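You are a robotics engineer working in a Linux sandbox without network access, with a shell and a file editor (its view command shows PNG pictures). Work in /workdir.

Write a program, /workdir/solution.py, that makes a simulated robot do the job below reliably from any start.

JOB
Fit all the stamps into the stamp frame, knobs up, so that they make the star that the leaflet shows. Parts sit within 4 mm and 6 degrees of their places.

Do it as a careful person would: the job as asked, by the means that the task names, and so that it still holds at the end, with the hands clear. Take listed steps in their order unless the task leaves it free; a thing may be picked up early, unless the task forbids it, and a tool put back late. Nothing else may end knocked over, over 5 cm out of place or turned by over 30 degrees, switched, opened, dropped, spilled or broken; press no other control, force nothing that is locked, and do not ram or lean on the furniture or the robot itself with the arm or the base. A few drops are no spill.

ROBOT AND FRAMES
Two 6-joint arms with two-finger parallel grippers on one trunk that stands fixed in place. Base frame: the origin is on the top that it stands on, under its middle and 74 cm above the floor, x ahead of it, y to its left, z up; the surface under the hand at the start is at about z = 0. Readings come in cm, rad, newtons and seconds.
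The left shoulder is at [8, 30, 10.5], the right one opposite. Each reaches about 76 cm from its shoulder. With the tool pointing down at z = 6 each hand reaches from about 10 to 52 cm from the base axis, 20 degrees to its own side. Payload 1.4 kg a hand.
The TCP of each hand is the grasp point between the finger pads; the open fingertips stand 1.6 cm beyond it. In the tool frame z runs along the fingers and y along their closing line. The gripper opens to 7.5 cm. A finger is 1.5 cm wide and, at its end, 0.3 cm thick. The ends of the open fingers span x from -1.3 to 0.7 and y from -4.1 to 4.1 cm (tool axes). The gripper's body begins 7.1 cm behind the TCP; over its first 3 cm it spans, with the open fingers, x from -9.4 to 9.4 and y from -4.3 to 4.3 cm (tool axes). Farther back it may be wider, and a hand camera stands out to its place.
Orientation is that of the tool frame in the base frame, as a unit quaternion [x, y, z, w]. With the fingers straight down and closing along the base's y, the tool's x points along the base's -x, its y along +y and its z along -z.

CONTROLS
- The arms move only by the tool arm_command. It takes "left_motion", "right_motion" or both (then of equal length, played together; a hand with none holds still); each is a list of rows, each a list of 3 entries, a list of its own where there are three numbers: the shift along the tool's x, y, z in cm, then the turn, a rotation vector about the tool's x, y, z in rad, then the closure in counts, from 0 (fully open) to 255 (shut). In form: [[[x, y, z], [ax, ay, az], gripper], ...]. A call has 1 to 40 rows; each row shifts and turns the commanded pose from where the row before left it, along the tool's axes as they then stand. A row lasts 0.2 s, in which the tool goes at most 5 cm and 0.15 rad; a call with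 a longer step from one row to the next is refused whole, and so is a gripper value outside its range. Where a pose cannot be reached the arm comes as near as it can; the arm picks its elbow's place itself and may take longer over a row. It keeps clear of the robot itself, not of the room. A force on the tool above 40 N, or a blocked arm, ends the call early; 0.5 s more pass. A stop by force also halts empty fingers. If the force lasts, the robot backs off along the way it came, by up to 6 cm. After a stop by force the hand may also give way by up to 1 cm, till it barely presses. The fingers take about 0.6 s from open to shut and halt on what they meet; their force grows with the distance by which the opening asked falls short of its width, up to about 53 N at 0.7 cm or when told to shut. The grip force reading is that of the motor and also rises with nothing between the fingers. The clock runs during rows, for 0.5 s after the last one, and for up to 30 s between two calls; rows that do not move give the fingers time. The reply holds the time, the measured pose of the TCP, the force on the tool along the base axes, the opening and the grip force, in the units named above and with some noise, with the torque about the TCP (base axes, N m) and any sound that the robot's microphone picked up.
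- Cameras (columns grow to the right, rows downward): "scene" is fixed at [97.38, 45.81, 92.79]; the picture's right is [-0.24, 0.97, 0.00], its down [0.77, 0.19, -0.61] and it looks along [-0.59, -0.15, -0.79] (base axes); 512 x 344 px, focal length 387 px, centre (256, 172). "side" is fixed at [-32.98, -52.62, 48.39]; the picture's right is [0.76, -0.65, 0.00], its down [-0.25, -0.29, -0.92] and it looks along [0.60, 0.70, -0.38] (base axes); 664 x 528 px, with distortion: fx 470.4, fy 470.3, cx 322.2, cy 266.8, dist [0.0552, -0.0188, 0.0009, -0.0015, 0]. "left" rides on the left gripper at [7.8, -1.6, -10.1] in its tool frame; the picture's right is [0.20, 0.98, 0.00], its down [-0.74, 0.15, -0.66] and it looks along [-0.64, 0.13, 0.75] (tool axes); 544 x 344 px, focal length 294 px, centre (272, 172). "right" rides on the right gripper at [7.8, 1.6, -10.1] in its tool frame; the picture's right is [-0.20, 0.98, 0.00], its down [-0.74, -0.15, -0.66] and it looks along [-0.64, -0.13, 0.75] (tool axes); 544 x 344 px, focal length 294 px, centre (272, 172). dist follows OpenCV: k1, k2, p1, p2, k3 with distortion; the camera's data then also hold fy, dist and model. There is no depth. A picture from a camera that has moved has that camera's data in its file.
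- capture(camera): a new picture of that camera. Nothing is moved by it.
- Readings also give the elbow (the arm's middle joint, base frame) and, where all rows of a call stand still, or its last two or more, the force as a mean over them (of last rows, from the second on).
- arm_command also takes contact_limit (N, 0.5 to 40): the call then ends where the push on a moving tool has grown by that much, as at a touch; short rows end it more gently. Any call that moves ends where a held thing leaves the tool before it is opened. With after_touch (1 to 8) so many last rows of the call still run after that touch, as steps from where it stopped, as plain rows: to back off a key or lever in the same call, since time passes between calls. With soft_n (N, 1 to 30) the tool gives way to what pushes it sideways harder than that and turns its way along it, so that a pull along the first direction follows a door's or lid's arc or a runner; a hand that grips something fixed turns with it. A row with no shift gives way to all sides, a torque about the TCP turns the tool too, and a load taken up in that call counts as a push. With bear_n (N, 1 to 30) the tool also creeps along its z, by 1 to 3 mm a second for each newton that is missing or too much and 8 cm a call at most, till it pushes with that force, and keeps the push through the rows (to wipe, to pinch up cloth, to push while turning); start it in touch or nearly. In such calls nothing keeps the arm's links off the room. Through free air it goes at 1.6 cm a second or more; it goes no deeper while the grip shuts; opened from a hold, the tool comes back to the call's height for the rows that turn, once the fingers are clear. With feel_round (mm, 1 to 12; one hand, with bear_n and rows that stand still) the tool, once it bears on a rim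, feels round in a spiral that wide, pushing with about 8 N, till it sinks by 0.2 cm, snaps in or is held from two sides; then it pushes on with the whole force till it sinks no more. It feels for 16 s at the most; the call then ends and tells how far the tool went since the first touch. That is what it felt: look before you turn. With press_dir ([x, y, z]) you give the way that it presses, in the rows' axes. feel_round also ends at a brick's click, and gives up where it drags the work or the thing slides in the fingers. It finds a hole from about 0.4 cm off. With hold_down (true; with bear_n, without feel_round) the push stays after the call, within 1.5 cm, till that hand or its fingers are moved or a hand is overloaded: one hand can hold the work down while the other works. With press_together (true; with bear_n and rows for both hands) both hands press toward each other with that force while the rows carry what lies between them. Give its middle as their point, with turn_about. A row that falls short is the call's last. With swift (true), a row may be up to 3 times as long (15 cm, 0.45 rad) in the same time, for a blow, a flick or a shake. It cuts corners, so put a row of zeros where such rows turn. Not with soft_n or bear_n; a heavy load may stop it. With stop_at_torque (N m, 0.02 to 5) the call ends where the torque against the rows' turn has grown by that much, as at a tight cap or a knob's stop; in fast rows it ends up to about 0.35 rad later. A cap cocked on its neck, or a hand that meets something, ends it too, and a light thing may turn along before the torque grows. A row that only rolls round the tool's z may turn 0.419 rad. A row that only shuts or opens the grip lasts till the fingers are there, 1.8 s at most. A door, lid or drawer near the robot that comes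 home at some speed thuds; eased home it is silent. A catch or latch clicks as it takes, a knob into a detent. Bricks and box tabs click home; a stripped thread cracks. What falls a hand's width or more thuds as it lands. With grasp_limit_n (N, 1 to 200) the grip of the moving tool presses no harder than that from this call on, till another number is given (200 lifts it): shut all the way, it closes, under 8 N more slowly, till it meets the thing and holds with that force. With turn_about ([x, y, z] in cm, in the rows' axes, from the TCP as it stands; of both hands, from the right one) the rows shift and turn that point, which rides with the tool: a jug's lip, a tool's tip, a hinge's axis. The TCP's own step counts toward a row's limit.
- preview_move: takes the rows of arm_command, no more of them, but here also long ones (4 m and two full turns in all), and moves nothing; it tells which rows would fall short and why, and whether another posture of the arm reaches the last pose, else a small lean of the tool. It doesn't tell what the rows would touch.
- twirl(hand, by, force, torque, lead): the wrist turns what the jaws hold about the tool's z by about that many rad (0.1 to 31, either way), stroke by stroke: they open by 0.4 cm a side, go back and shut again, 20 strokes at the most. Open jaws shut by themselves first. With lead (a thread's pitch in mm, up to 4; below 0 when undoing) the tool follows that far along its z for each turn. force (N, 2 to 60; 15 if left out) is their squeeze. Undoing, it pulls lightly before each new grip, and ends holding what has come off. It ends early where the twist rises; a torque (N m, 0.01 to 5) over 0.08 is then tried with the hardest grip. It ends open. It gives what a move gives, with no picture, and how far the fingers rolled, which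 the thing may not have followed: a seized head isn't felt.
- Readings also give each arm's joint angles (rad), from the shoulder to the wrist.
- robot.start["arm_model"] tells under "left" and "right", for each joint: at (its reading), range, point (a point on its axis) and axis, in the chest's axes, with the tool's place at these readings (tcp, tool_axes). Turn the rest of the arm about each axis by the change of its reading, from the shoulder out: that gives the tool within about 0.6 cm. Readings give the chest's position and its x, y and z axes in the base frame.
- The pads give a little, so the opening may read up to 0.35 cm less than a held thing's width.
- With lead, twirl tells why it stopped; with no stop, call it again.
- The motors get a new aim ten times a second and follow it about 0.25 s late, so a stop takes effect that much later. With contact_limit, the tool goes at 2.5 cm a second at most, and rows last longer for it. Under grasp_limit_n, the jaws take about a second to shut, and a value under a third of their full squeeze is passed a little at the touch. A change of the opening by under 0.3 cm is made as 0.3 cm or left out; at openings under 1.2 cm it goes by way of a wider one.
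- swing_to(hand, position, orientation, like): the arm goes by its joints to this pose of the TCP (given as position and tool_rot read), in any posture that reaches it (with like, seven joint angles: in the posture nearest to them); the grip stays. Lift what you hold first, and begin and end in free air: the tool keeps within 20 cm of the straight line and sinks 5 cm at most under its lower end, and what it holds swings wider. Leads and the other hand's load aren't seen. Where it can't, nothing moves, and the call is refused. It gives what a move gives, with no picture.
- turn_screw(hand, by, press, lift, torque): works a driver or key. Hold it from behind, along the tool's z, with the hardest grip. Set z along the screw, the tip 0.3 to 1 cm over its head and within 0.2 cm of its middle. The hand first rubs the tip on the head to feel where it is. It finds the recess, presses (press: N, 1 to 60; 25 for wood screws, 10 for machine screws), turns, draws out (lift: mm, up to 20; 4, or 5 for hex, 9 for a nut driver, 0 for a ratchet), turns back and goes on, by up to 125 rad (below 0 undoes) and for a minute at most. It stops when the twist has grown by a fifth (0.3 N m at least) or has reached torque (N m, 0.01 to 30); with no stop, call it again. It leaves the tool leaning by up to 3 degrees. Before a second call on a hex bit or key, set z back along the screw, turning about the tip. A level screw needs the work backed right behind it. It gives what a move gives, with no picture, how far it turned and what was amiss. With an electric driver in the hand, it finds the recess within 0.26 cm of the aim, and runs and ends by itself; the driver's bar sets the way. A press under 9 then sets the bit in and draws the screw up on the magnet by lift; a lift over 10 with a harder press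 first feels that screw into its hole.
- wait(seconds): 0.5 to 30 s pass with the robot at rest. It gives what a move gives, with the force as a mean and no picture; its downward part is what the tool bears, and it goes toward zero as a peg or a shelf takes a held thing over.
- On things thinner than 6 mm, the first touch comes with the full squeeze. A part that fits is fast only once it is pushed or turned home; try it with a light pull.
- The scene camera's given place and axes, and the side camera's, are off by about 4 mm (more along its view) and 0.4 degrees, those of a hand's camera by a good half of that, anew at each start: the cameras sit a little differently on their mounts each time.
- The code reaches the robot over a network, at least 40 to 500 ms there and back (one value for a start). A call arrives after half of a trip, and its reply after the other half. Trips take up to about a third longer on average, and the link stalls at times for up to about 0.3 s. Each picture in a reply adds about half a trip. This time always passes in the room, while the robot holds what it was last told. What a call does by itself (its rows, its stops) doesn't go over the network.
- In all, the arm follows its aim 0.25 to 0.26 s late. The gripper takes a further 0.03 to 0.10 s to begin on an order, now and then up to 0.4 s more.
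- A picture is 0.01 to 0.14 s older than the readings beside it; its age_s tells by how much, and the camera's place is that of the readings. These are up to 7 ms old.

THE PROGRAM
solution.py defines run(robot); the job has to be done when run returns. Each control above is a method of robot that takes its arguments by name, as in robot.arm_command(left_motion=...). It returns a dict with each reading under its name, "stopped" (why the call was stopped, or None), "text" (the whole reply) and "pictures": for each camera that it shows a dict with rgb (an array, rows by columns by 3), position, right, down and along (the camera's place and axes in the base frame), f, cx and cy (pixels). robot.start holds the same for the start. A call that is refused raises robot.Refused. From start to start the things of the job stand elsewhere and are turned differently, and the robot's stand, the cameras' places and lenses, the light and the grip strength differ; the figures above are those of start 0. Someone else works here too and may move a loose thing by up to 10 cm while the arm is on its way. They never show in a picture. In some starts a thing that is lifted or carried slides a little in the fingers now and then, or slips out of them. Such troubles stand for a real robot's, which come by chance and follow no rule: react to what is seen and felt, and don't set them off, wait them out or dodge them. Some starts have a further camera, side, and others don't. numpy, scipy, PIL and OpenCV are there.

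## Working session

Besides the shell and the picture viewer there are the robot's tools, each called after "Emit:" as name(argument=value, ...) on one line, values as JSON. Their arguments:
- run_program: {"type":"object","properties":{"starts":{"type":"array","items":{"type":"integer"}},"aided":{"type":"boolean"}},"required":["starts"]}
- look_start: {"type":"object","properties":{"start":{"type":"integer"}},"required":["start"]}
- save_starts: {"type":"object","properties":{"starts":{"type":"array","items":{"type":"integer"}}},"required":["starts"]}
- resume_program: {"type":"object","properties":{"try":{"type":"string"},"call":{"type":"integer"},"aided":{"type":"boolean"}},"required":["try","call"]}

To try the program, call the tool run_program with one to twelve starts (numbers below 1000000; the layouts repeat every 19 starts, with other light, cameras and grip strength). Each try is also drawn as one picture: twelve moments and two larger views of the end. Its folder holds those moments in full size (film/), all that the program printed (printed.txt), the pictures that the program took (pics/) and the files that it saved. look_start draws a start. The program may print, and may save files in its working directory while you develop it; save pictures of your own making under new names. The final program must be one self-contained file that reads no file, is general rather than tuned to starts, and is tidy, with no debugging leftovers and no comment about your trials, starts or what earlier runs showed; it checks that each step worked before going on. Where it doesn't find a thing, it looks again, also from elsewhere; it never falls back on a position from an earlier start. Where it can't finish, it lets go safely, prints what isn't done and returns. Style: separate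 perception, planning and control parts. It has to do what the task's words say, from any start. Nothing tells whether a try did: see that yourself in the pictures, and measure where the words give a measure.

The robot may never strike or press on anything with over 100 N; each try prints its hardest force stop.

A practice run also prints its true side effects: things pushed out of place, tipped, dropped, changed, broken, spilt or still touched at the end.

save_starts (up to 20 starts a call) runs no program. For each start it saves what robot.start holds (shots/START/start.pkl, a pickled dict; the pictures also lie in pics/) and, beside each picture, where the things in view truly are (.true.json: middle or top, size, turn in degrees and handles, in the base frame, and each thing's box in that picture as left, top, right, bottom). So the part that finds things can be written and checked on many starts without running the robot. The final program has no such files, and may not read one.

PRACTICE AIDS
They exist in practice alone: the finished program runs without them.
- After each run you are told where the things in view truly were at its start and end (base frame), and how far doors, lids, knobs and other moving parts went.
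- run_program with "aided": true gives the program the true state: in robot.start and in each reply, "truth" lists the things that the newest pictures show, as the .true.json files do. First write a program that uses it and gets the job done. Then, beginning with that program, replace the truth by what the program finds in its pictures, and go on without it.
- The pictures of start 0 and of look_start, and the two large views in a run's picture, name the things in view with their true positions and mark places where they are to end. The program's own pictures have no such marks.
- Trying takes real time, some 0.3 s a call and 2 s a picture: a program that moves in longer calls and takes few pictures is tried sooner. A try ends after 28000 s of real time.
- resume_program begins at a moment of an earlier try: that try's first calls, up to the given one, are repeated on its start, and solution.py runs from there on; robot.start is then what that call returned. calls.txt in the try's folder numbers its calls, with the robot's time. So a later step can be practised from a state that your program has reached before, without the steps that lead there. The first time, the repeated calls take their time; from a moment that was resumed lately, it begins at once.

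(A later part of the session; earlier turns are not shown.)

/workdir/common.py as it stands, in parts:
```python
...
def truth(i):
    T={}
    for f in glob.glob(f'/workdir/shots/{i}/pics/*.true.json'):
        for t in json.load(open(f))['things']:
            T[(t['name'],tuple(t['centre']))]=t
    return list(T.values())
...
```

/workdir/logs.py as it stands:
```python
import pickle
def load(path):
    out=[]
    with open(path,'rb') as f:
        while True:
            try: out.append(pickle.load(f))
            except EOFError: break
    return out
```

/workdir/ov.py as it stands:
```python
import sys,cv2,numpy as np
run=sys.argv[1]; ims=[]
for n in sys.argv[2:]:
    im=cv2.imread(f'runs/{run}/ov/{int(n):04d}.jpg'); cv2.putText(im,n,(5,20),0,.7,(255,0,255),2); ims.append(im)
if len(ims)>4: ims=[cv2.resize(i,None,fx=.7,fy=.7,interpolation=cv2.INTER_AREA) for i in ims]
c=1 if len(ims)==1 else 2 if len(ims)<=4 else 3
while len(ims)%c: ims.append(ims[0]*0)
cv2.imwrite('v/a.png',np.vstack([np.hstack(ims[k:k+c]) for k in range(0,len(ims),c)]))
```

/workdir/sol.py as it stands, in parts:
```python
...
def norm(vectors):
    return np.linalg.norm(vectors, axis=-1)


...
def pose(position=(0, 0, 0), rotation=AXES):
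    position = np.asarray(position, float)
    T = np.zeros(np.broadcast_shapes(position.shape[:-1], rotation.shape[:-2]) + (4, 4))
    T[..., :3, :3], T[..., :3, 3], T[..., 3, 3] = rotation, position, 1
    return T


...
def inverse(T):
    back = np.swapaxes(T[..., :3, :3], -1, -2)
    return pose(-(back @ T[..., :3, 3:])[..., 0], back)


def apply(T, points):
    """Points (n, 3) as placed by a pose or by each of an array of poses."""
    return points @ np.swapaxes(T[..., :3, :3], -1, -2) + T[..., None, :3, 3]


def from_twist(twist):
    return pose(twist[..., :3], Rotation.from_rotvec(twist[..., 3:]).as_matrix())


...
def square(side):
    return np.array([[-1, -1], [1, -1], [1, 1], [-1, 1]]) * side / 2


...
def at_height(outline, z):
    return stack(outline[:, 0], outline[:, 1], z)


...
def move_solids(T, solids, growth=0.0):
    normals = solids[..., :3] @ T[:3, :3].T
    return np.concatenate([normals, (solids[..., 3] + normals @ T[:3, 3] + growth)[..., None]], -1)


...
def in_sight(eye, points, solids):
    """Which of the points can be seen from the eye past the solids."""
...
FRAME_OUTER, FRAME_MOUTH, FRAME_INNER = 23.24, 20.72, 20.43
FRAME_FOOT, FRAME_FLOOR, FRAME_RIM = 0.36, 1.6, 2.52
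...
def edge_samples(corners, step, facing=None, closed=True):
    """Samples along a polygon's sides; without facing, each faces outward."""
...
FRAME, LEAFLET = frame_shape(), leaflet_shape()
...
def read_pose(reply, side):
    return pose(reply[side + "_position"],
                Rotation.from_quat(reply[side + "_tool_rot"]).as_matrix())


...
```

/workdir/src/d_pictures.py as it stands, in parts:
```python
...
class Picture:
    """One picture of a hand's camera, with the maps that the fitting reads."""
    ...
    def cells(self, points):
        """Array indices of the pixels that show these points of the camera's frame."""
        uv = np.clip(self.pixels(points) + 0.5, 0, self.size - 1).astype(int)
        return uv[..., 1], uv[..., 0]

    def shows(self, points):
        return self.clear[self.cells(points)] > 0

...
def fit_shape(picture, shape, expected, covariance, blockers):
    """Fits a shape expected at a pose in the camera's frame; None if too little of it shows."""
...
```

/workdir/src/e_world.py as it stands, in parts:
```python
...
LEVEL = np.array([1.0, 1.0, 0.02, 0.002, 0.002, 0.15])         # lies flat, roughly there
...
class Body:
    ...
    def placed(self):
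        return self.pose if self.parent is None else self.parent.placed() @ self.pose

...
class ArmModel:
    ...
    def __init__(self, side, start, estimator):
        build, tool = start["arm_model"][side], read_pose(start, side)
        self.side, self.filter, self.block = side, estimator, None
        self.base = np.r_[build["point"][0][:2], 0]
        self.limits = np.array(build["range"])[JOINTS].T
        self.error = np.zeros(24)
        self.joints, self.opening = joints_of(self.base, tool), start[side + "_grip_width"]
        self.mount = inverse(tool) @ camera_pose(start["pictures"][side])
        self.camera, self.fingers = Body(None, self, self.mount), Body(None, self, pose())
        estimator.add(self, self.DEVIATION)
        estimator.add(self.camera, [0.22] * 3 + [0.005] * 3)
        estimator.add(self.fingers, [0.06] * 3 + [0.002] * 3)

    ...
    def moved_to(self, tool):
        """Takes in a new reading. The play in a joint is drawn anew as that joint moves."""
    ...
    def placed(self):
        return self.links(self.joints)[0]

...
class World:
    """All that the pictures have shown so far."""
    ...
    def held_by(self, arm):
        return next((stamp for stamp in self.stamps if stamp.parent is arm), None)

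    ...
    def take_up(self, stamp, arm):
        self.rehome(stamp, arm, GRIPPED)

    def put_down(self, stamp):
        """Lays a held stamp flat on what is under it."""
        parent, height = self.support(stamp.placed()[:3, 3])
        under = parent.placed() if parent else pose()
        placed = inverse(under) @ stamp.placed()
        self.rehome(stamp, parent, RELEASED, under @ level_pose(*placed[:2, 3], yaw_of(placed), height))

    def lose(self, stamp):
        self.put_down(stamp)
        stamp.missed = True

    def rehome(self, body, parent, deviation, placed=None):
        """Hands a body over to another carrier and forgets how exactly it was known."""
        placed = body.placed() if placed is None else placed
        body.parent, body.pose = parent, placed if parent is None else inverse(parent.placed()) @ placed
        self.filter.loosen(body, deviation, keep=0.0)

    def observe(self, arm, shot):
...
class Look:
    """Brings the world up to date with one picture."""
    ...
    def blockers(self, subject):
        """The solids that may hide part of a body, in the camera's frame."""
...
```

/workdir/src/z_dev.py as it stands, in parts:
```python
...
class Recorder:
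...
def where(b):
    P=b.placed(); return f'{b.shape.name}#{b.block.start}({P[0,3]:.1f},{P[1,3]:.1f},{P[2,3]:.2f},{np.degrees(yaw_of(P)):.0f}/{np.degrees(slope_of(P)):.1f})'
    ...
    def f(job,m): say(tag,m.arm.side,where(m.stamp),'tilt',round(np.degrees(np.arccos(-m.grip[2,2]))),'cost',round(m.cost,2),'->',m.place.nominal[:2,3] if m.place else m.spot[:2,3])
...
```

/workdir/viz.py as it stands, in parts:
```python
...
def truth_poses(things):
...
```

View /workdir/v/a.png

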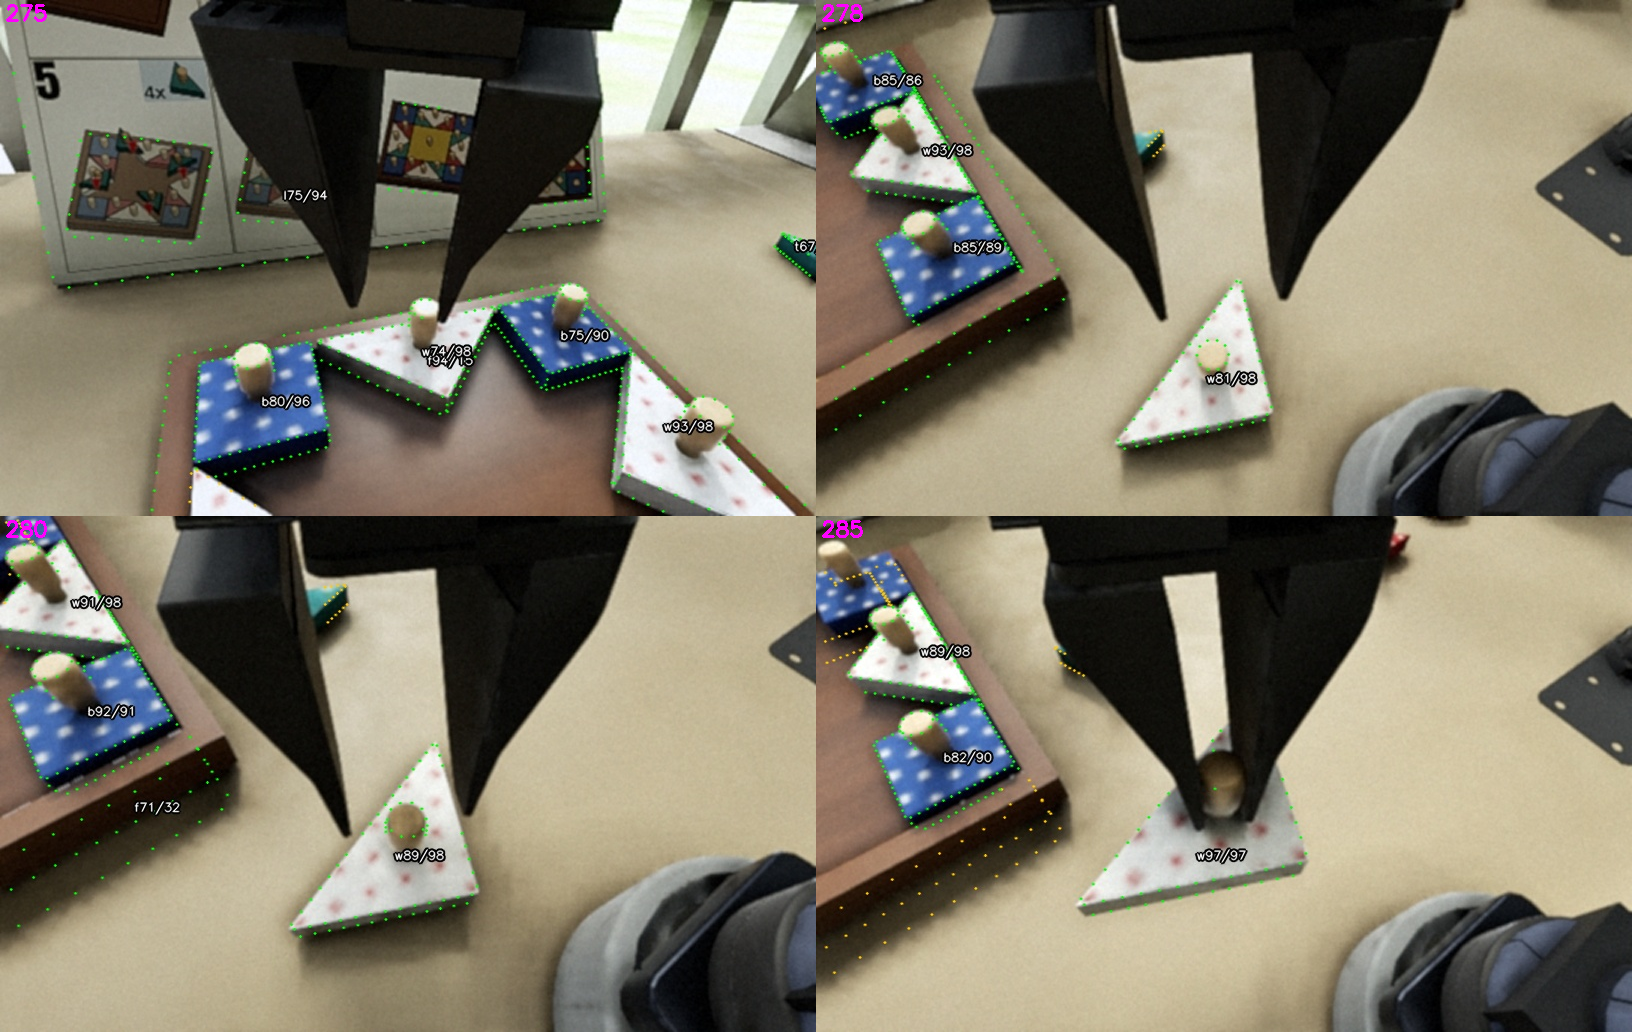

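```bash
cd /workdir && export OMP_NUM_THREADS=1 && python - <<'E'
from logs import load
L=load('runs/007_start10/log.pkl')
print(len(L))
for i in (250,251,252,253,254,255):
    n,kw,r,dt,_=L[i]
    print(i,n,[k for k in r.keys()][:30] if i==250 else '',len(r.get('truth',[])))
for i in range(250,300):
    if L[i][0]=='capture':
        for t in L[i][2]['truth'][:5]: print(t)
        break
E
ls runs; cat mont.py; cat build.py ed.py; du -sh runs; df -h . | tail -1
```

```text
738
250 capture ['stopped', 'text', 'taken', 'truth', 'pictures'] 16
251 arm_command  16
252 capture  16
253 arm_command  16
254 arm_command  16
255 arm_command  16
{'name': 'stamp frame', 'centre': [31.3, -19.6, 1.3], 'size': [23.2, 23.2, 2.5], 'yaw': -90.0, 'tilt': 0, 'foot_top_z': [0.0, 2.5]}
{'name': 'small square stamp', 'centre': [23.6, -12.0, 3.6], 'size': [5.0, 5.0, 4.0], 'yaw': 90.0, 'tilt': 0, 'foot_top_z': [1.6, 5.6]}
{'name': 'small square stamp', 'centre': [39.0, -27.2, 3.6], 'size': [5.0, 5.0, 4.0], 'yaw': 90.0, 'tilt': 0, 'foot_top_z': [1.6, 5.6]}
{'name': 'small square stamp', 'centre': [39.0, -11.9, 3.6], 'size': [5.0, 5.0, 4.0], 'yaw': 180.0, 'tilt': 0, 'foot_top_z': [1.6, 5.6]}
{'name': 'small square stamp', 'centre': [23.7, -27.3, 3.6], 'size': [5.0, 5.0, 4.0], 'yaw': -180.0, 'tilt': 0, 'foot_top_z': [1.6, 5.6]}
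002_start7
003_start0
004_start0
004_start12
004_start5
004_start6
005_start10
005_start3
006_start10
006_start3
007_start10
007_start3
import sys,cv2,numpy as np
from logs import *
def montage(ims,cols,path,labels=None):
    ims=[np.ascontiguousarray(i) for i in ims]
    if labels:
        for im,l in zip(ims,labels): cv2.putText(im,str(l),(4,16),0,0.5,(0,255,0),1,cv2.LINE_AA)
    while len(ims)%cols: ims.append(ims[0]*0)
    cv2.imwrite(path,np.vstack([np.hstack(ims[k:k+cols]) for k in range(0,len(ims),cols)]))
if __name__=='__main__':
    L=load(sys.argv[1]+'/log.pkl'); ims=[];lab=[]
    a,b=(int(sys.argv[2]),int(sys.argv[3])) if len(sys.argv)>2 else (0,9999)
    sc=float(sys.argv[4]) if len(sys.argv)>4 else 0.6
    for i,(n,kw,r,dt,note) in enumerate(L):
        if n=='capture' and kw['camera'] in('left','right') and a<=i<=b:
            ims.append(cv2.resize(r['pictures'][kw['camera']]['rgb'][::-1,::-1,::-1],None,fx=sc,fy=sc,interpolation=cv2.INTER_AREA if sc<1 else cv2.INTER_CUBIC)); lab.append(f'{i} {kw["camera"][0]} {note or ""}')
    montage(ims,int(1700/(544*sc)),'v/a.png',lab)
import glob,sys
src=''.join(open(f).read() for f in sorted(glob.glob('/workdir/src/[a-y]_*.py'))).rstrip()+'\n'
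open('/workdir/sol.py','w').write(src)
if len(sys.argv)>1:
    open('/workdir/solution.py','w').write(src+('\n\n'+open('/workdir/src/z_'+sys.argv[1]+'.py').read()+'\n'.join(sys.argv[2:])+'\n' if sys.argv[1]!='final' else ''))
def sub(f,a,b):
    f='/workdir/src/'+f if '/' not in f else f
    s=open(f).read(); assert s.count(a)==1,(f,s.count(a),a); open(f,'w').write(s.replace(a,b))
def between(f,a,b,new):
    f='/workdir/src/'+f if '/' not in f else f
    s=open(f).read(); i=s.index(a); j=s.index(b,i) if b else len(s); open(f,'w').write(s[:i]+new+s[j:])
675M	runs
/dev/vda        252G  2.3G   79G   3% /
```

```bash
cd /workdir && cat > rp.py <<'E'
# replays a run's log through a fresh World, grips included
import sys,time; from viz import *; from logs import load
np.set_printoptions(precision=2,suppress=True,linewidth=200)
def replay(run,end=None,on_look=None,before_look=None):
    L=load(f'runs/{run}/log.pkl'); S=L[0][2]; w=World(S); closure={s:0 for s in w.arms}
    def obs(i,side,r):
        if before_look: before_look(i,w,side,r)
        look=w.observe(w.arms[side],r['pictures'][side])
        if on_look: on_look(i,w,look,r)
    for side in w.arms: obs(0,side,S)
    for i,(n,kw,r,dt,note) in enumerate(L[1:end],1):
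        if n=='arm_command':
            for side,arm in w.arms.items():
                rows=kw.get(side+'_motion')
                if rows and rows[0][2]<255 and w.held_by(arm): w.put_down(w.held_by(arm))
                arm.opening=r[side+'_grip_width']; arm.moved_to(read_pose(r,side))
                if rows and rows[-1][2]==255 and not w.held_by(arm) and .7<arm.opening<1.9 and w.stamps:
                    s=min(w.stamps,key=lambda s:norm(s.placed()[:3,3]+3*Z-arm.placed()[:3,3]))
                    if norm(s.placed()[:3,3]+3*Z-arm.placed()[:3,3])<2: w.take_up(s,arm)
                if w.held_by(arm) and arm.opening<.7: w.lose(w.held_by(arm))
        if n=='capture' and kw['camera'] in w.arms: obs(i,kw['camera'],r)
    return w
E
cat > fr1.py <<'E'
# collects pictures with the frame at its true place
import pickle,sys; from rp import *; from common import truth
Look.realign=lambda s,f,fit: fit
out=[]
for run,end in [a.split(':') for a in sys.argv[2:]]:
    st=int(run.split('start')[1]); T=[p for k,p in truth_poses(truth(st%19)) if k=='frame']
    def before(i,w,side,r):
        global T
        t=[p for k,p in truth_poses(r.get('truth',[])) if k=='frame']
        if t: T=t
        if w.frame and T:
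            P=T[0].copy(); P[2,3]=0
            if norm(w.frame.pose[:2,3]-P[:2,3])>1.0:
                print('reset',i,w.frame.pose[:2,3],P[:2,3]); w.rehome(w.frame,None,LEVEL/3,P)
    def on(i,w,look,r):
        if w.frame in look.fits:
            out.append((run,i,r['pictures'][look.arm.side],look.picture.clear.copy(),inverse(look.arm.camera.placed())@w.frame.placed(),look.blockers(w.frame),look.fits[w.frame].matched,look.fits[w.frame].seen))
    replay(run,int(end),on,before); print(run,len(out))
pickle.dump(out,open(sys.argv[1],'wb'))
E
export OMP_NUM_THREADS=1; python build.py; (timeout 550 python fr1.py fa.pkl 004_start0:60 004_start5:60 004_start6:60 004_start12:60 003_start0:60 005_start3:80 007_start3:300 > fa.txt 2>&1 &  timeout 550 python fr1.py fb.pkl 007_start10:500 006_start3:60 > fb.txt 2>&1; wait); cat fa.txt fb.txt
```

```text
reset 52 [31.52 30.34] [36.8 28.3]
004_start0 21
004_start5 39
004_start6 54
004_start12 68
003_start0 76
005_start3 76
007_start3 126
007_start10 85
reset 34 [30.33 18.56] [30.8 20. ]
reset 37 [30.41 18.95] [30.8 20. ]
006_start3 93
```

```bash
cd /workdir && cat > fr2.py <<'E'
import pickle,sys; from viz import *
np.set_printoptions(precision=2,suppress=True,linewidth=200)
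D=pickle.load(open('fa.pkl','rb'))+pickle.load(open('fb.pkl','rb'))
D=[d for d in D if not(d[0]=='006_start3' and d[1]<40)]
cov=np.diag(np.r_[.15,.15,.08,.004,.004,.012]**2)
def contrast(pic,P,blockers,rgb):
    eye=inverse(P)[:3,3]
    lvl=np.log(cv2.GaussianBlur(rgb.astype(np.float32),(0,0),1.2)+12); ch=np.dstack([lvl[...,0]-lvl[...,1],lvl[...,2]-lvl[...,1]]); lum=lvl.mean(2)
    e=edge_samples(at_height(square(FRAME_OUTER),FRAME_RIM),1.0); p,out=e[:,0],e[:,2]
    def see(q):
        q=apply(P,q); ok=pic.shows(q)&(q[:,2]>1)&in_sight(np.zeros(3),q,np.vstack([blockers,move_solids(P,FRAME.solids,-.1)])); return ch[pic.cells(q)],lum[pic.cells(q)],ok
    rim=p-.63*out
    # table point just beyond the silhouette
    near=((eye-p)*out).sum(1)>0
    far=p+.7*out; far=eye+(far-eye)*(eye[2]/(eye[2]-far[:,2]))[:,None]
    tab=np.where(near[:,None],(p+.7*out)*[1,1,0],far)
    a,la,oa=see(rim); b,lb,ob=see(tab); ok=oa&ob
    return norm(a-b)[ok],(lb-la)[ok],(a-b)[ok]
res=[]
for run,i,shot,clear,P,bl,m,seen in D[::2]:
    pic=Picture(shot); pic.clear=clear; row=[]
    for way in (0*X,X,-X,Y,-Y):
        Q=P@pose(1.4*way); f=fit_shape(pic,FRAME,Q,cov,bl)
        if f is None: row.append((0,0,0,0,0,0,0)); continue
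        Q=Q@from_twist(f.twist); c,l,d=contrast(pic,Q,bl,shot['rgb'])
        row.append((f.matched,f.seen,c.mean() if len(c) else 0,len(c),d[:,0].mean() if len(c) else 0,norm((inverse(P)@Q)[:2,3]),d[:,1].mean() if len(c) else 0))
    res.append((run,i,np.array(row)))
pickle.dump(res,open('fr2.pkl','wb'))
for run,i,r in res[::2]:
    print(run[2:],i,'seen %.2f'%r[0,1],'m',r[:,0],'c',r[:,2],'rg',r[:,4],int(r[0,3]))
E
export OMP_NUM_THREADS=1; timeout 500 python fr2.py
```

```text
4_start0 0 seen 0.42 m [0.78 0.56 0.7  0.51 0.57] c [0.35 0.16 0.16 0.23 0.25] rg [0.31 0.14 0.14 0.2  0.18] 37
4_start0 13 seen 0.12 m [0.9  0.59 0.81 0.61 0.5 ] c [0.22 0.09 0.14 0.22 0.37] rg [0.21 0.08 0.1  0.17 0.3 ] 12
4_start0 33 seen 0.21 m [0.75 0.52 0.54 0.46 0.67] c [0.35 0.33 0.34 0.09 0.09] rg [0.31 0.24 0.29 0.08 0.06] 19
4_start0 41 seen 0.62 m [0.9  0.54 0.64 0.83 0.7 ] c [0.38 0.09 0.32 0.35 0.27] rg [0.33 0.07 0.27 0.3  0.22] 41
4_start0 50 seen 0.47 m [0.85 0.54 0.57 0.6  0.71] c [0.24 0.11 0.09 0.18 0.24] rg [0.2  0.06 0.07 0.15 0.17] 39
4_start0 58 seen 0.38 m [0.9  0.65 0.77 0.74 0.83] c [0.36 0.18 0.21 0.36 0.34] rg [0.32 0.12 0.19 0.32 0.3 ] 34
4_start5 11 seen 0.33 m [0.94 0.45 0.57 0.82 0.79] c [0.18 0.38 0.32 0.18 0.21] rg [ 0.05 -0.11  0.21  0.02  0.09] 27
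4_start5 25 seen 0.37 m [0.89 0.4  0.5  0.66 0.69] c [0.19 0.08 0.09 0.14 0.13] rg [0.18 0.04 0.08 0.13 0.12] 35
4_start5 45 seen 0.73 m [0.81 0.58 0.67 0.59 0.61] c [0.19 0.26 0.26 0.11 0.11] rg [0.19 0.07 0.2  0.1  0.05] 53
4_start5 54 seen 0.35 m [0.91 0.67 0.83 0.61 0.51] c [0.24 0.2  0.23 0.19 0.19] rg [ 0.2   0.17  0.18  0.08 -0.03] 22
4_start6 7 seen 0.74 m [0.8  0.66 0.58 0.52 0.5 ] c [0.25 0.15 0.18 0.19 0.23] rg [0.23 0.13 0.14 0.1  0.17] 64
4_start6 15 seen 0.46 m [0.74 0.72 0.67 0.57 0.57] c [0.19 0.19 0.22 0.14 0.32] rg [0.17 0.12 0.17 0.01 0.27] 31
4_start6 47 seen 0.33 m [0.95 0.86 0.86 0.64 0.41] c [0.15 0.18 0.14 0.28 0.37] rg [ 0.07  0.02  0.04  0.2  -0.16] 29
4_start6 56 seen 0.23 m [0.78 0.7  0.65 0.56 0.74] c [0.24 0.27 0.45 0.13 0.16] rg [ 0.09  0.22  0.41  0.01 -0.01] 18
4_start12 21 seen 0.55 m [0.93 0.65 0.79 0.73 0.74] c [0.11 0.11 0.21 0.34 0.25] rg [ 0.04  0.01  0.13  0.25 -0.1 ] 39
4_start12 37 seen 0.42 m [0.74 0.53 0.75 0.49 0.62] c [0.28 0.19 0.27 0.11 0.12] rg [0.26 0.17 0.24 0.1  0.11] 38
4_start12 45 seen 0.63 m [0.85 0.55 0.66 0.62 0.62] c [0.23 0.2  0.28 0.13 0.26] rg [0.22 0.1  0.23 0.1  0.23] 55
3_start0 0 seen 0.42 m [0.78 0.56 0.7  0.51 0.57] c [0.35 0.16 0.16 0.23 0.25] rg [0.31 0.14 0.14 0.2  0.18] 37
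3_start0 7 seen 0.49 m [0.76 0.6  0.84 0.52 0.55] c [0.33 0.21 0.25 0.15 0.16] rg [0.3  0.18 0.23 0.13 0.14] 40
7_start3 34 seen 0.70 m [0.81 0.63 0.66 0.59 0.57] c [0.19 0.15 0.18 0.23 0.22] rg [0.18 0.07 0.14 0.09 0.19] 56
7_start3 55 seen 0.27 m [0.93 0.37 0.44 0.84 0.78] c [0.2  0.08 0.12 0.19 0.15] rg [0.19 0.02 0.11 0.17 0.14] 20
7_start3 69 seen 0.28 m [0.9  0.53 0.44 0.85 0.8 ] c [0.21 0.11 0.11 0.2  0.16] rg [ 0.2  -0.01  0.1   0.19  0.14] 20
7_start3 88 seen 0.16 m [0.95 0.68 0.74 0.83 0.62] c [0.17 0.06 0.14 0.14 0.11] rg [0.14 0.05 0.04 0.1  0.1 ] 14
7_start3 107 seen 0.38 m [0.8  0.55 0.47 0.68 0.75] c [0.39 0.16 0.19 0.29 0.26] rg [0.32 0.13 0.15 0.23 0.18] 34
7_start3 122 seen 0.24 m [0.76 0.53 0.64 0.52 0.59] c [0.35 0.18 0.29 0.22 0.18] rg [0.29 0.15 0.23 0.18 0.13] 22
7_start3 158 seen 0.25 m [0.75 0.51 0.6  0.63 0.72] c [0.17 0.13 0.13 0.13 0.16] rg [0.16 0.02 0.05 0.11 0.11] 15
7_start3 172 seen 0.41 m [0.87 0.55 0.69 0.57 0.81] c [0.18 0.11 0.14 0.11 0.14] rg [0.15 0.07 0.13 0.09 0.09] 28
7_start3 195 seen 0.14 m [1.   0.49 0.68 0.93 0.58] c [0.16 0.06 0.14 0.21 0.1 ] rg [ 0.1   0.02 -0.02  0.21  0.09] 16
7_start3 219 seen 0.17 m [1.   0.7  0.86 0.51 0.63] c [0.15 0.11 0.14 0.04 0.05] rg [ 0.13  0.09  0.12  0.03 -0.02] 17
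7_start3 228 seen 0.20 m [0.96 0.78 0.9  0.44 0.29] c [0.13 0.11 0.12 0.04 0.04] rg [0.11 0.09 0.1  0.03 0.02] 15
7_start3 278 seen 0.22 m [0.81 0.8  0.62 0.59 0.59] c [0.14 0.16 0.26 0.2  0.14] rg [0.1  0.02 0.22 0.09 0.1 ] 24
7_start3 294 seen 0.17 m [0.83 0.66 0.67 0.51 0.47] c [0.19 0.18 0.25 0.2  0.18] rg [0.18 0.11 0.2  0.16 0.16] 18
7_start10 24 seen 0.64 m [0.87 0.68 0.59 0.7  0.72] c [0.28 0.35 0.21 0.18 0.15] rg [0.23 0.28 0.09 0.14 0.1 ] 58
7_start10 51 seen 0.32 m [0.8  0.65 0.74 0.69 0.52] c [0.31 0.27 0.28 0.24 0.02] rg [ 0.28  0.25  0.26  0.2  -0.  ] 26
7_start10 65 seen 0.28 m [0.84 0.72 0.72 0.59 0.66] c [0.29 0.24 0.27 0.29 0.19] rg [ 0.27  0.22  0.25  0.28 -0.05] 21
7_start10 93 seen 0.18 m [0.88 0.58 0.76 0.8  0.59] c [0.25 0.13 0.23 0.25 0.08] rg [0.24 0.12 0.14 0.15 0.07] 13
7_start10 117 seen 0.13 m [0.98 0.4  0.74 0.88 0.76] c [0.16 0.34 0.92 0.14 0.1 ] rg [ 0.14  0.26 -0.1   0.12  0.07] 12
7_start10 128 seen 0.21 m [0.86 0.35 0.52 0.72 0.88] c [0.22 0.05 0.18 0.23 0.22] rg [0.2  0.03 0.   0.22 0.18] 27
7_start10 139 seen 0.22 m [0.86 0.74 0.59 0.64 0.5 ] c [0.22 0.23 0.15 0.15 0.07] rg [0.22 0.22 0.14 0.09 0.06] 18
7_start10 150 seen 0.30 m [0.86 0.67 0.54 0.66 0.56] c [0.23 0.14 0.13 0.13 0.08] rg [0.22 0.14 0.11 0.11 0.07] 20
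7_start10 171 seen 0.32 m [0.85 0.49 0.68 0.7  0.76] c [0.22 0.1  0.17 0.27 0.21] rg [0.17 0.05 0.06 0.26 0.09] 37
7_start10 183 seen 0.26 m [0.87 0.78 0.6  0.71 0.64] c [0.2  0.23 0.13 0.22 0.13] rg [0.18 0.21 0.11 0.18 0.02] 14
7_start10 200 seen 0.18 m [0.96 0.48 0.44 0.84 0.68] c [0.17 0.06 0.09 0.18 0.1 ] rg [ 0.11  0.05 -0.01  0.12  0.06] 13
7_start10 213 seen 0.15 m [0.98 0.7  0.73 0.73 0.52] c [0.   0.01 0.11 0.   0.01] rg [ 0.    0.01 -0.08  0.    0.  ] 0
7_start10 248 seen 0.15 m [0.82 0.44 0.31 0.82 0.66] c [0.24 0.01 0.08 0.24 0.16] rg [ 0.24 -0.    0.06  0.23  0.15] 11
7_start10 269 seen 0.27 m [0.69 0.55 0.54 0.35 0.55] c [0.29 0.24 0.27 0.14 0.23] rg [0.26 0.21 0.24 0.11 0.06] 15
7_start10 281 seen 0.24 m [0.94 0.74 0.69 0.75 0.93] c [0.16 0.3  0.18 0.25 0.12] rg [0.14 0.25 0.07 0.18 0.07] 19
7_start10 297 seen 0.17 m [1.   0.56 0.86 0.71 0.75] c [0.   0.03 0.   0.01 0.05] rg [0.   0.02 0.   0.   0.04] 0
7_start10 316 seen 0.15 m [1.   0.51 0.39 0.91 0.69] c [0.17 0.03 0.03 0.16 0.1 ] rg [ 0.16 -0.    0.02  0.14  0.09] 13
7_start10 357 seen 0.15 m [1.   0.39 0.47 0.93 0.85] c [0.21 0.   0.04 0.2  0.19] rg [0.21 0.   0.04 0.19 0.18] 20
7_start10 406 seen 0.18 m [1.   0.59 0.92 0.6  0.59] c [0.3  0.13 0.26 0.01 0.04] rg [0.28 0.12 0.24 0.01 0.03] 10
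7_start10 428 seen 0.25 m [0.95 0.94 0.71 0.5  0.53] c [0.25 0.24 0.22 0.08 0.16] rg [0.23 0.22 0.2  0.07 0.16] 20
7_start10 473 seen 0.20 m [0.71 0.39 0.28 0.56 0.49] c [0.22 0.06 0.08 0.18 0.08] rg [0.19 0.03 0.06 0.14 0.06] 12
6_start3 49 seen 0.26 m [0.94 0.84 0.71 0.41 0.48] c [0.19 0.17 0.18 0.03 0.11] rg [0.18 0.16 0.15 0.02 0.1 ] 19
6_start3 58 seen 0.25 m [0.92 0.7  0.7  0.42 0.4 ] c [0.2  0.16 0.19 0.01 0.12] rg [0.19 0.15 0.16 0.   0.11] 20
```

```bash
cd /workdir && grep -E "PICK|PUT|RELAY|steer|PLACED|SETBACK" runs/007_start10/trace.txt | cut -c1-120 | sed -n '38,140p'
```

```text
[248 317s 317] PLACED white off [0.03 0.01] 0.2 of 6
[248 317s 317] PICK right white#144(35.8,-1.1,-0.00,-93/0.2) tilt 10 cost 0.29 -> [0.   8.47]
[257 328s 328] PUT right white#144(35.8,-1.2,7.29,-93/0.6) tilt 10 cost 0.11 -> [0.   8.47]
[269 339s 342]   steer 0.082 tol 0.092
[276 346s 351]   steer 0.038 tol 0.07
[279 349s 354] PLACED white off [ 0.06 -0.11] 0.4 of 7
[279 349s 354] PICK right white#168(11.7,5.0,0.01,50/0.1) tilt 0 cost 1.0 -> [ 8.47 -0.  ]
[287 359s 363] PUT right white#168(11.6,4.8,7.04,50/0.6) tilt 1 cost 0.32 -> [ 8.47 -0.  ]
[295 369s 375]   steer 0.081 tol 0.115
[302 374s 383]   steer 0.077 tol 0.07
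[305 378s 386] PLACED white off [-0.04  0.06] -0.0 of 8
[305 378s 387] PICK right red#162(27.5,14.0,0.00,176/0.1) tilt 20 cost 0.56 -> [-3.39 -6.77]
[314 388s 395] PUT right red#162(27.5,14.1,7.90,176/2.9) tilt 23 cost 0.06 -> [-3.39 -6.77]
[322 397s 405]   steer 0.156 tol 0.178
[333 406s 417]   steer 0.086 tol 0.07
[336 409s 420] PLACED red off [0.1  0.08] 0.3 of 9
[336 409s 421] PICK right red#102(28.8,-46.1,-0.01,-38/0.0) tilt 20 cost 0.58 -> [-6.77  3.39]
[344 420s 429] PUT right red#102(28.7,-46.1,7.23,-39/3.6) tilt 23 cost 0.12 -> [-6.77  3.39]
[350 428s 437]   steer 0.143 tol 0.176
[357 434s 445]   steer 0.057 tol 0.07
[360 437s 448] PLACED red off [ 0.11 -0.01] 1.0 of 10
[360 437s 449] PICK right red#132(16.8,-36.9,-0.00,-12/0.0) tilt 10 cost 1.0 -> [ 30.  -45.9]
[369 450s 459] RELAY right red#132(16.9,-37.0,7.27,-14/2.8) tilt 10 cost 0.77 -> [ 30.  -45.9]
[375 456s 467]   steer 0.09 tol 0.15
[378 460s 470] PICK right red#132(29.9,-46.0,0.00,22/0.0) tilt 10 cost 0.75 -> [ 6.77 -3.39]
[386 469s 479] PUT right red#132(29.9,-45.9,7.02,23/1.7) tilt 10 cost 0.43 -> [ 6.77 -3.39]
[391 479s 489]   steer 0.156 tol 0.177
[403 488s 504]   steer 0.093 tol 0.07
[406 492s 507] PLACED red off [-0.03  0.08] -0.9 of 11
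[406 492s 507] PICK left red#150(38.6,12.2,-0.02,5/0.0) tilt 20 cost 0.6 -> [3.39 6.77]
[416 509s 520] PUT left red#150(38.3,12.5,6.94,3/4.0) tilt 23 cost 0.1 -> [3.39 6.77]
[421 515s 527]   steer 0.168 tol 0.174
[433 524s 540]   steer 0.056 tol 0.07
[436 528s 544] PLACED red off [-0.16 -0.3 ] 0.6 of 12
[436 528s 544] PICK right teal#108(11.7,-51.4,0.00,-44/0.0) tilt 10 cost 0.49 -> [ 3.39 -6.77]
[445 544s 555] PUT right teal#108(11.6,-51.3,7.17,-45/0.6) tilt 10 cost 0.26 -> [ 3.39 -6.77]
[450 550s 563]   steer 0.154 tol 0.175
[460 558s 576]   steer 0.142 tol 0.07
[463 562s 580] PLACED teal off [-0.05  0.06] -0.1 of 13
[463 562s 580] PICK right teal#180(50.4,-47.3,0.01,75/0.0) tilt 20 cost 0.53 -> [6.77 3.39]
[471 571s 589] PUT right teal#180(50.6,-47.3,7.83,75/0.5) tilt 21 cost 0.06 -> [6.77 3.39]
[477 579s 598]   steer 0.129 tol 0.175
[486 586s 610]   steer 0.09 tol 0.07
[489 590s 614] PLACED teal off [-0.05 -0.03] -0.4 of 14
[489 590s 614] PICK right teal#138(44.4,0.9,-0.02,-169/0.1) tilt 20 cost 0.71 -> [-3.39  6.77]
[497 600s 622] PUT right teal#138(44.4,1.0,8.19,-168/0.8) tilt 21 cost 0.18 -> [-3.39  6.77]
[502 606s 631]   steer 0.09 tol 0.176
[509 612s 639]   steer 0.102 tol 0.07
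[512 615s 643] PLACED teal off [ 0.05 -0.  ] 0.4 of 15
[512 615s 643] PICK right teal#174(54.9,-70.2,-0.00,-180/0.1) tilt 48 cost 4.43 -> [ 32.   -47.91]
[521 628s 652] RELAY right teal#174(53.7,-68.9,6.73,-179/1.7) tilt 48 cost 1.02 -> [ 32.   -47.91]
[531 639s 663]   steer 0.181 tol 0.15
[534 643s 666] PICK right teal#174(32.1,-48.1,0.00,-159/0.0) tilt 20 cost 0.73 -> [-6.77 -3.39]
[542 652s 673] PUT right teal#174(31.9,-47.7,7.17,-157/4.5) tilt 24 cost 0.18 -> [-6.77 -3.39]
[548 660s 682]   steer 0.037 tol 0.178
[560 670s 697]   steer 0.427 tol 0.07
[560 670s 697] SETBACK the stamp did not get to its place
[562 672s 699] PUT right teal#174(34.2,-26.8,7.01,-45/0.8) tilt 22 cost 0.16 -> [-6.77 -3.39]
[572 681s 710]   steer 0.11 tol 0.176
[582 689s 725]   steer 0.244 tol 0.07
[585 692s 729] PLACED teal off [0.18 0.1 ] -1.0 of 16
[585 692s 731] PICK right red#150(24.4,-16.7,1.62,-45/0.1) tilt 20 cost 0.52 -> [3.39 6.77]
[594 705s 742] PUT right red#150(24.2,-17.0,7.28,-44/1.9) tilt 22 cost 0.07 -> [3.39 6.77]
[599 710s 749]   steer 0.058 tol 0.175
[611 720s 765]   steer 0.478 tol 0.07
[611 720s 765] SETBACK the stamp did not get to its place
[613 722s 769] PUT right red#150(23.8,-16.8,7.16,-46/1.7) tilt 22 cost 0.07 -> [3.39 6.77]
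[623 730s 781]   steer 0.067 tol 0.175
[635 740s 798]   steer 0.248 tol 0.07
[638 744s 803] PLACED red off [-0.04 -0.34] -0.9 of 16
[638 744s 805] PICK right teal#174(34.2,-26.7,1.61,-45/0.1) tilt 10 cost 0.37 -> [-6.77 -3.39]
[647 756s 818] PUT right teal#174(34.0,-26.6,7.17,-47/2.7) tilt 12 cost 0.17 -> [-6.77 -3.39]
[654 762s 828]   steer 0.172 tol 0.177
[663 769s 840]   steer 0.174 tol 0.07
[666 773s 843] PLACED teal off [0.04 0.08] -0.3 of 16
[666 773s 846] PICK right red#150(24.5,-16.6,1.62,-48/0.1) tilt 10 cost 0.22 -> [3.39 6.77]
[674 784s 856] PUT right red#150(24.3,-16.8,7.07,-48/2.2) tilt 12 cost 0.09 -> [3.39 6.77]
[679 788s 863]   steer 0.151 tol 0.175
[689 797s 877]   steer 0.098 tol 0.07
[692 800s 881] PLACED red off [-0.01 -0.09] -0.8 of 16
[692 800s 881] PICK right yellow#156(27.2,1.4,0.00,6/0.2) tilt 10 cost 0.26 -> [0. 0.]
[702 811s 891] PUT right yellow#156(27.1,1.4,7.08,5/0.9) tilt 10 cost 0.1 -> [0. 0.]
[719 826s 911]   steer 0.019 tol 0.06
[729 834s 924]   steer 0.095 tol 0.07
[732 838s 927] PLACED yellow off [-0.04  0.04] -0.1 of 17
```

```bash
cd /workdir && sed -n '/^\[594 /,/^\[638 /p' runs/007_start10/trace.txt | cut -c1-200; export OMP_NUM_THREADS=1; python - <<'E'
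from viz import *; from logs import load
np.set_printoptions(precision=2,suppress=True,linewidth=200)
L=load('runs/007_start10/log.pkl')
for i in range(596,613):
    n,kw,r,dt,_=L[i]
    t=[t for t in r['truth'] if 'small tri' in t['name'] and norm(np.array(t['centre'][:2])-[24.3,-16.7])<2.2]
    if n=='arm_command':
        rows=kw['right_motion']; print(i,len(rows),np.sum([x[0] for x in rows],0),np.sum([x[1] for x in rows],0)*57.3,r['right_position'],r['right_wrist_force'],[(x['centre'],x['yaw'],x['tilt'],x['foot_top_z']) for x in t])
E
ls runs/007_start10/ov | awk '$1>"0590" && $1<"0640"' | tr '\n' ' '
```

```text
[594 705s 742]   look r [ 24.04 -17.14  10.76] fr85 reH74 bl91 te84 wh92 te97 wh87 re83 re84 te66 wh90 bl86 ye95 le83 |  red#150(24.2,-17.0,7.28,-44/1.9) [-0.14 -0.06  0.51]
[594 705s 742] PUT right red#150(24.2,-17.0,7.28,-44/1.9) tilt 22 cost 0.07 -> [3.39 6.77]
[596 707s 745]   look r [ 20.06 -20.17  11.26] fr93 reH81 wh100 bl88 te91 re95 bl71 wh95 te78 re88 wh89 bl96 ye94 le94 |  red#150(19.8,-20.4,7.87,-45/9.3) [-0.06 -0.1   0.41]
[599 710s 749]   look r [ 24.66 -16.92   7.02] reH81 bl80 te75 wh92 wh83 te90 re77 re86 te68 wh92 bl80 ye94 le85 |  red#150(24.9,-16.9,3.63,-45/0.7) [-0.07 -0.11  0.4 ]
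[599 710s 749]   steer 0.058 tol 0.175
[601 712s 752]   look r [ 24.71 -16.89   5.49] reH86 bl80 te86 wh89 wh83 te92 re69 re85 te68 wh89 bl77 ye93 le92 |  red#150(24.9,-16.9,2.11,-45/0.4) [-0.04 -0.08  0.37]
[606 716s 758]   look r [ 24.28 -16.74   5.32] reH86 bl78 te84 wh88 te92 wh86 re74 re81 te67 ye94 bl77 le92 |  red#150(24.5,-16.7,1.95,-46/1.3) [-0.03 -0.08  0.36]
[611 720s 765]   look r [ 24.27 -16.7    5.32] reH83 bl78 te82 wh91 te90 wh81 re72 re86 te63 ye94 bl77 le91 |  red#150(24.5,-16.7,1.95,-46/1.3) [-0.03 -0.07  0.37]
[611 720s 765]   steer 0.478 tol 0.07
[611 720s 765] SETBACK the stamp did not get to its place
[613 722s 769]   look r [ 23.73 -16.74  10.53] fr82 reH74 bl67 te87 wh74 te90 wh79 re79 re85 te69 wh88 bl87 ye94 le84 |  red#150(23.8,-16.8,7.16,-46/1.7) [-0.04 -0.09  0.36]
[613 722s 769] PUT right red#150(23.8,-16.8,7.16,-46/1.7) tilt 22 cost 0.07 -> [3.39 6.77]
[615 724s 771]   look r [ 19.31 -19.88  11.06] fr96 reH83 wh55 bl91 te88 re92 bl88 wh95 te81 re86 wh84 bl93 ye94 le94 |  red#150(18.9,-20.2,7.76,-45/10.7) [-0.01 -0.08  0.32]
[621 729s 779]   look r [ 24.23 -16.67   6.79] reH80 bl58 te85 wh92 te94 wh83 re74 re83 te67 wh95 bl78 ye95 le83 |  red#150(24.4,-16.6,3.42,-45/1.3) [-0.05 -0.12  0.37]
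[623 730s 781]   look r [ 24.31 -16.86   6.78] fr90 reH78 bl74 te74 wh90 te90 wh81 re73 re82 te74 wh98 bl79 ye94 le91 |  red#150(24.6,-16.8,3.39,-46/0.1) [-0.07 -0.13  0.4 ]
[623 730s 781]   steer 0.067 tol 0.175
[625 732s 784]   look r [ 24.24 -16.8    5.47] reH85 bl73 te86 wh94 te90 wh85 re73 re84 te62 wh90 bl72 ye94 le92 |  red#150(24.5,-16.8,2.09,-46/0.1) [-0.03 -0.12  0.37]
[630 736s 791]   look r [ 24.02 -16.73   5.32] reH88 bl78 te87 wh92 te91 wh82 re72 re82 te69 wh96 ye93 bl76 le91 |  red#150(24.2,-16.7,1.96,-46/0.6) [-0.02 -0.09  0.34]
[635 740s 798]   look r [ 24.03 -16.71   5.3 ] reH91 bl79 te89 wh91 te92 wh81 re70 re83 te69 wh100 ye93 bl83 le92 |  red#150(24.2,-16.7,1.95,-46/0.7) [-0.01 -0.09  0.33]
[635 740s 798]   steer 0.248 tol 0.07
[636 742s 801]   grip 2.6 2.55
[638 744s 803]   look r [ 19.2  -19.15  11.01] fr98 re83 wh94 bl84 te86 te93 wh83 re93 re91 bl87 wh94 te81 re88 wh83 bl98 ye94 le92 |   
597 4 [-3.78  0.14  5.27] [ 0.61 -9.16 -0.06] [24.73, -15.67, 7.93] [2.6, 0.6, 2.9] [([24.4, -17.2, 5.8], 179.0, 3, [3.7, 7.9])]
598 1 [ 0.11 -0.02  0.36] [-0.32 -0.38  0.46] [24.86, -15.66, 7.54] [-0.2, -0.8, 2.1] [([24.5, -17.1, 5.4], 179.0, 3, [3.3, 7.5])]
600 4 [0.41 0.05 1.09] [ 0.71  0.23 -0.16] [24.88, -15.58, 6.01] [-2.3, -1.6, -0.5] [([24.5, -17.1, 3.9], 178.0, 2, [1.8, 6.0])]
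602 1 [0.63 0.81 0.1 ] [-0.09 -0.02  0.08] [24.39, -15.34, 5.88] [3.5, -0.2, 3.8] [([24.1, -16.9, 3.7], 178.0, 3, [1.6, 5.9])]
603 1 [0.38 0.26 0.22] [-0.82  1.82 -0.02] [24.36, -15.3, 5.83] [-2.3, -4.1, 1.2] [([24.1, -16.9, 3.7], 178.0, 3, [1.6, 5.9])]
604 1 [0.18 0.07 0.05] [-0.14  0.34 -0.02] [24.31, -15.27, 5.82] [-1.3, -4.2, 3.0] [([24.1, -16.9, 3.7], 178.0, 3, [1.6, 5.9])]
605 1 [-0.05  0.03 -0.02] [-0.12  0.06  0.04] [24.31, -15.28, 5.82] [-0.9, -4.1, 2.8] [([24.1, -16.9, 3.7], 178.0, 3, [1.6, 5.9])]
607 1 [-0.16  0.23 -0.06] [-0.57  0.05 -0.15] [24.33, -15.23, 5.81] [-0.6, -7.1, 2.8] [([24.1, -16.9, 3.7], 178.0, 3, [1.6, 5.9])]
608 1 [0.56 0.03 0.11] [-0.12  0.5   0.  ] [24.32, -15.23, 5.8] [2.6, -2.7, 5.1] [([24.1, -16.9, 3.7], 178.0, 3, [1.6, 5.9])]
609 1 [ 0.03  0.02 -0.05] [-0.12 -0.1   0.12] [24.33, -15.24, 5.8] [1.0, -2.7, 5.0] [([24.1, -16.9, 3.7], 178.0, 3, [1.6, 5.9])]
610 1 [0.1  0.06 0.02] [-0.14  0.15  0.02] [24.32, -15.24, 5.8] [2.0, 0.0, 6.9] [([24.1, -16.9, 3.7], 178.0, 3, [1.6, 5.9])]
612 4 [-3.22 -0.69 -5.49] [ 1.38 -1.23 -0.12] [23.92, -15.46, 10.96] [-3.6, -3.7, -4.1] [([23.5, -17.0, 8.9], 178.0, 2, [6.8, 11.0])]
0594.jpg 0596.jpg 0599.jpg 0601.jpg 0606.jpg 0611.jpg 0613.jpg 0615.jpg 0621.jpg 0623.jpg 0625.jpg 0630.jpg 0635.jpg 0638.jpg 
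```

```bash
cd /workdir && python ov.py 007_start10 599 606
```

```text
(no output)
```

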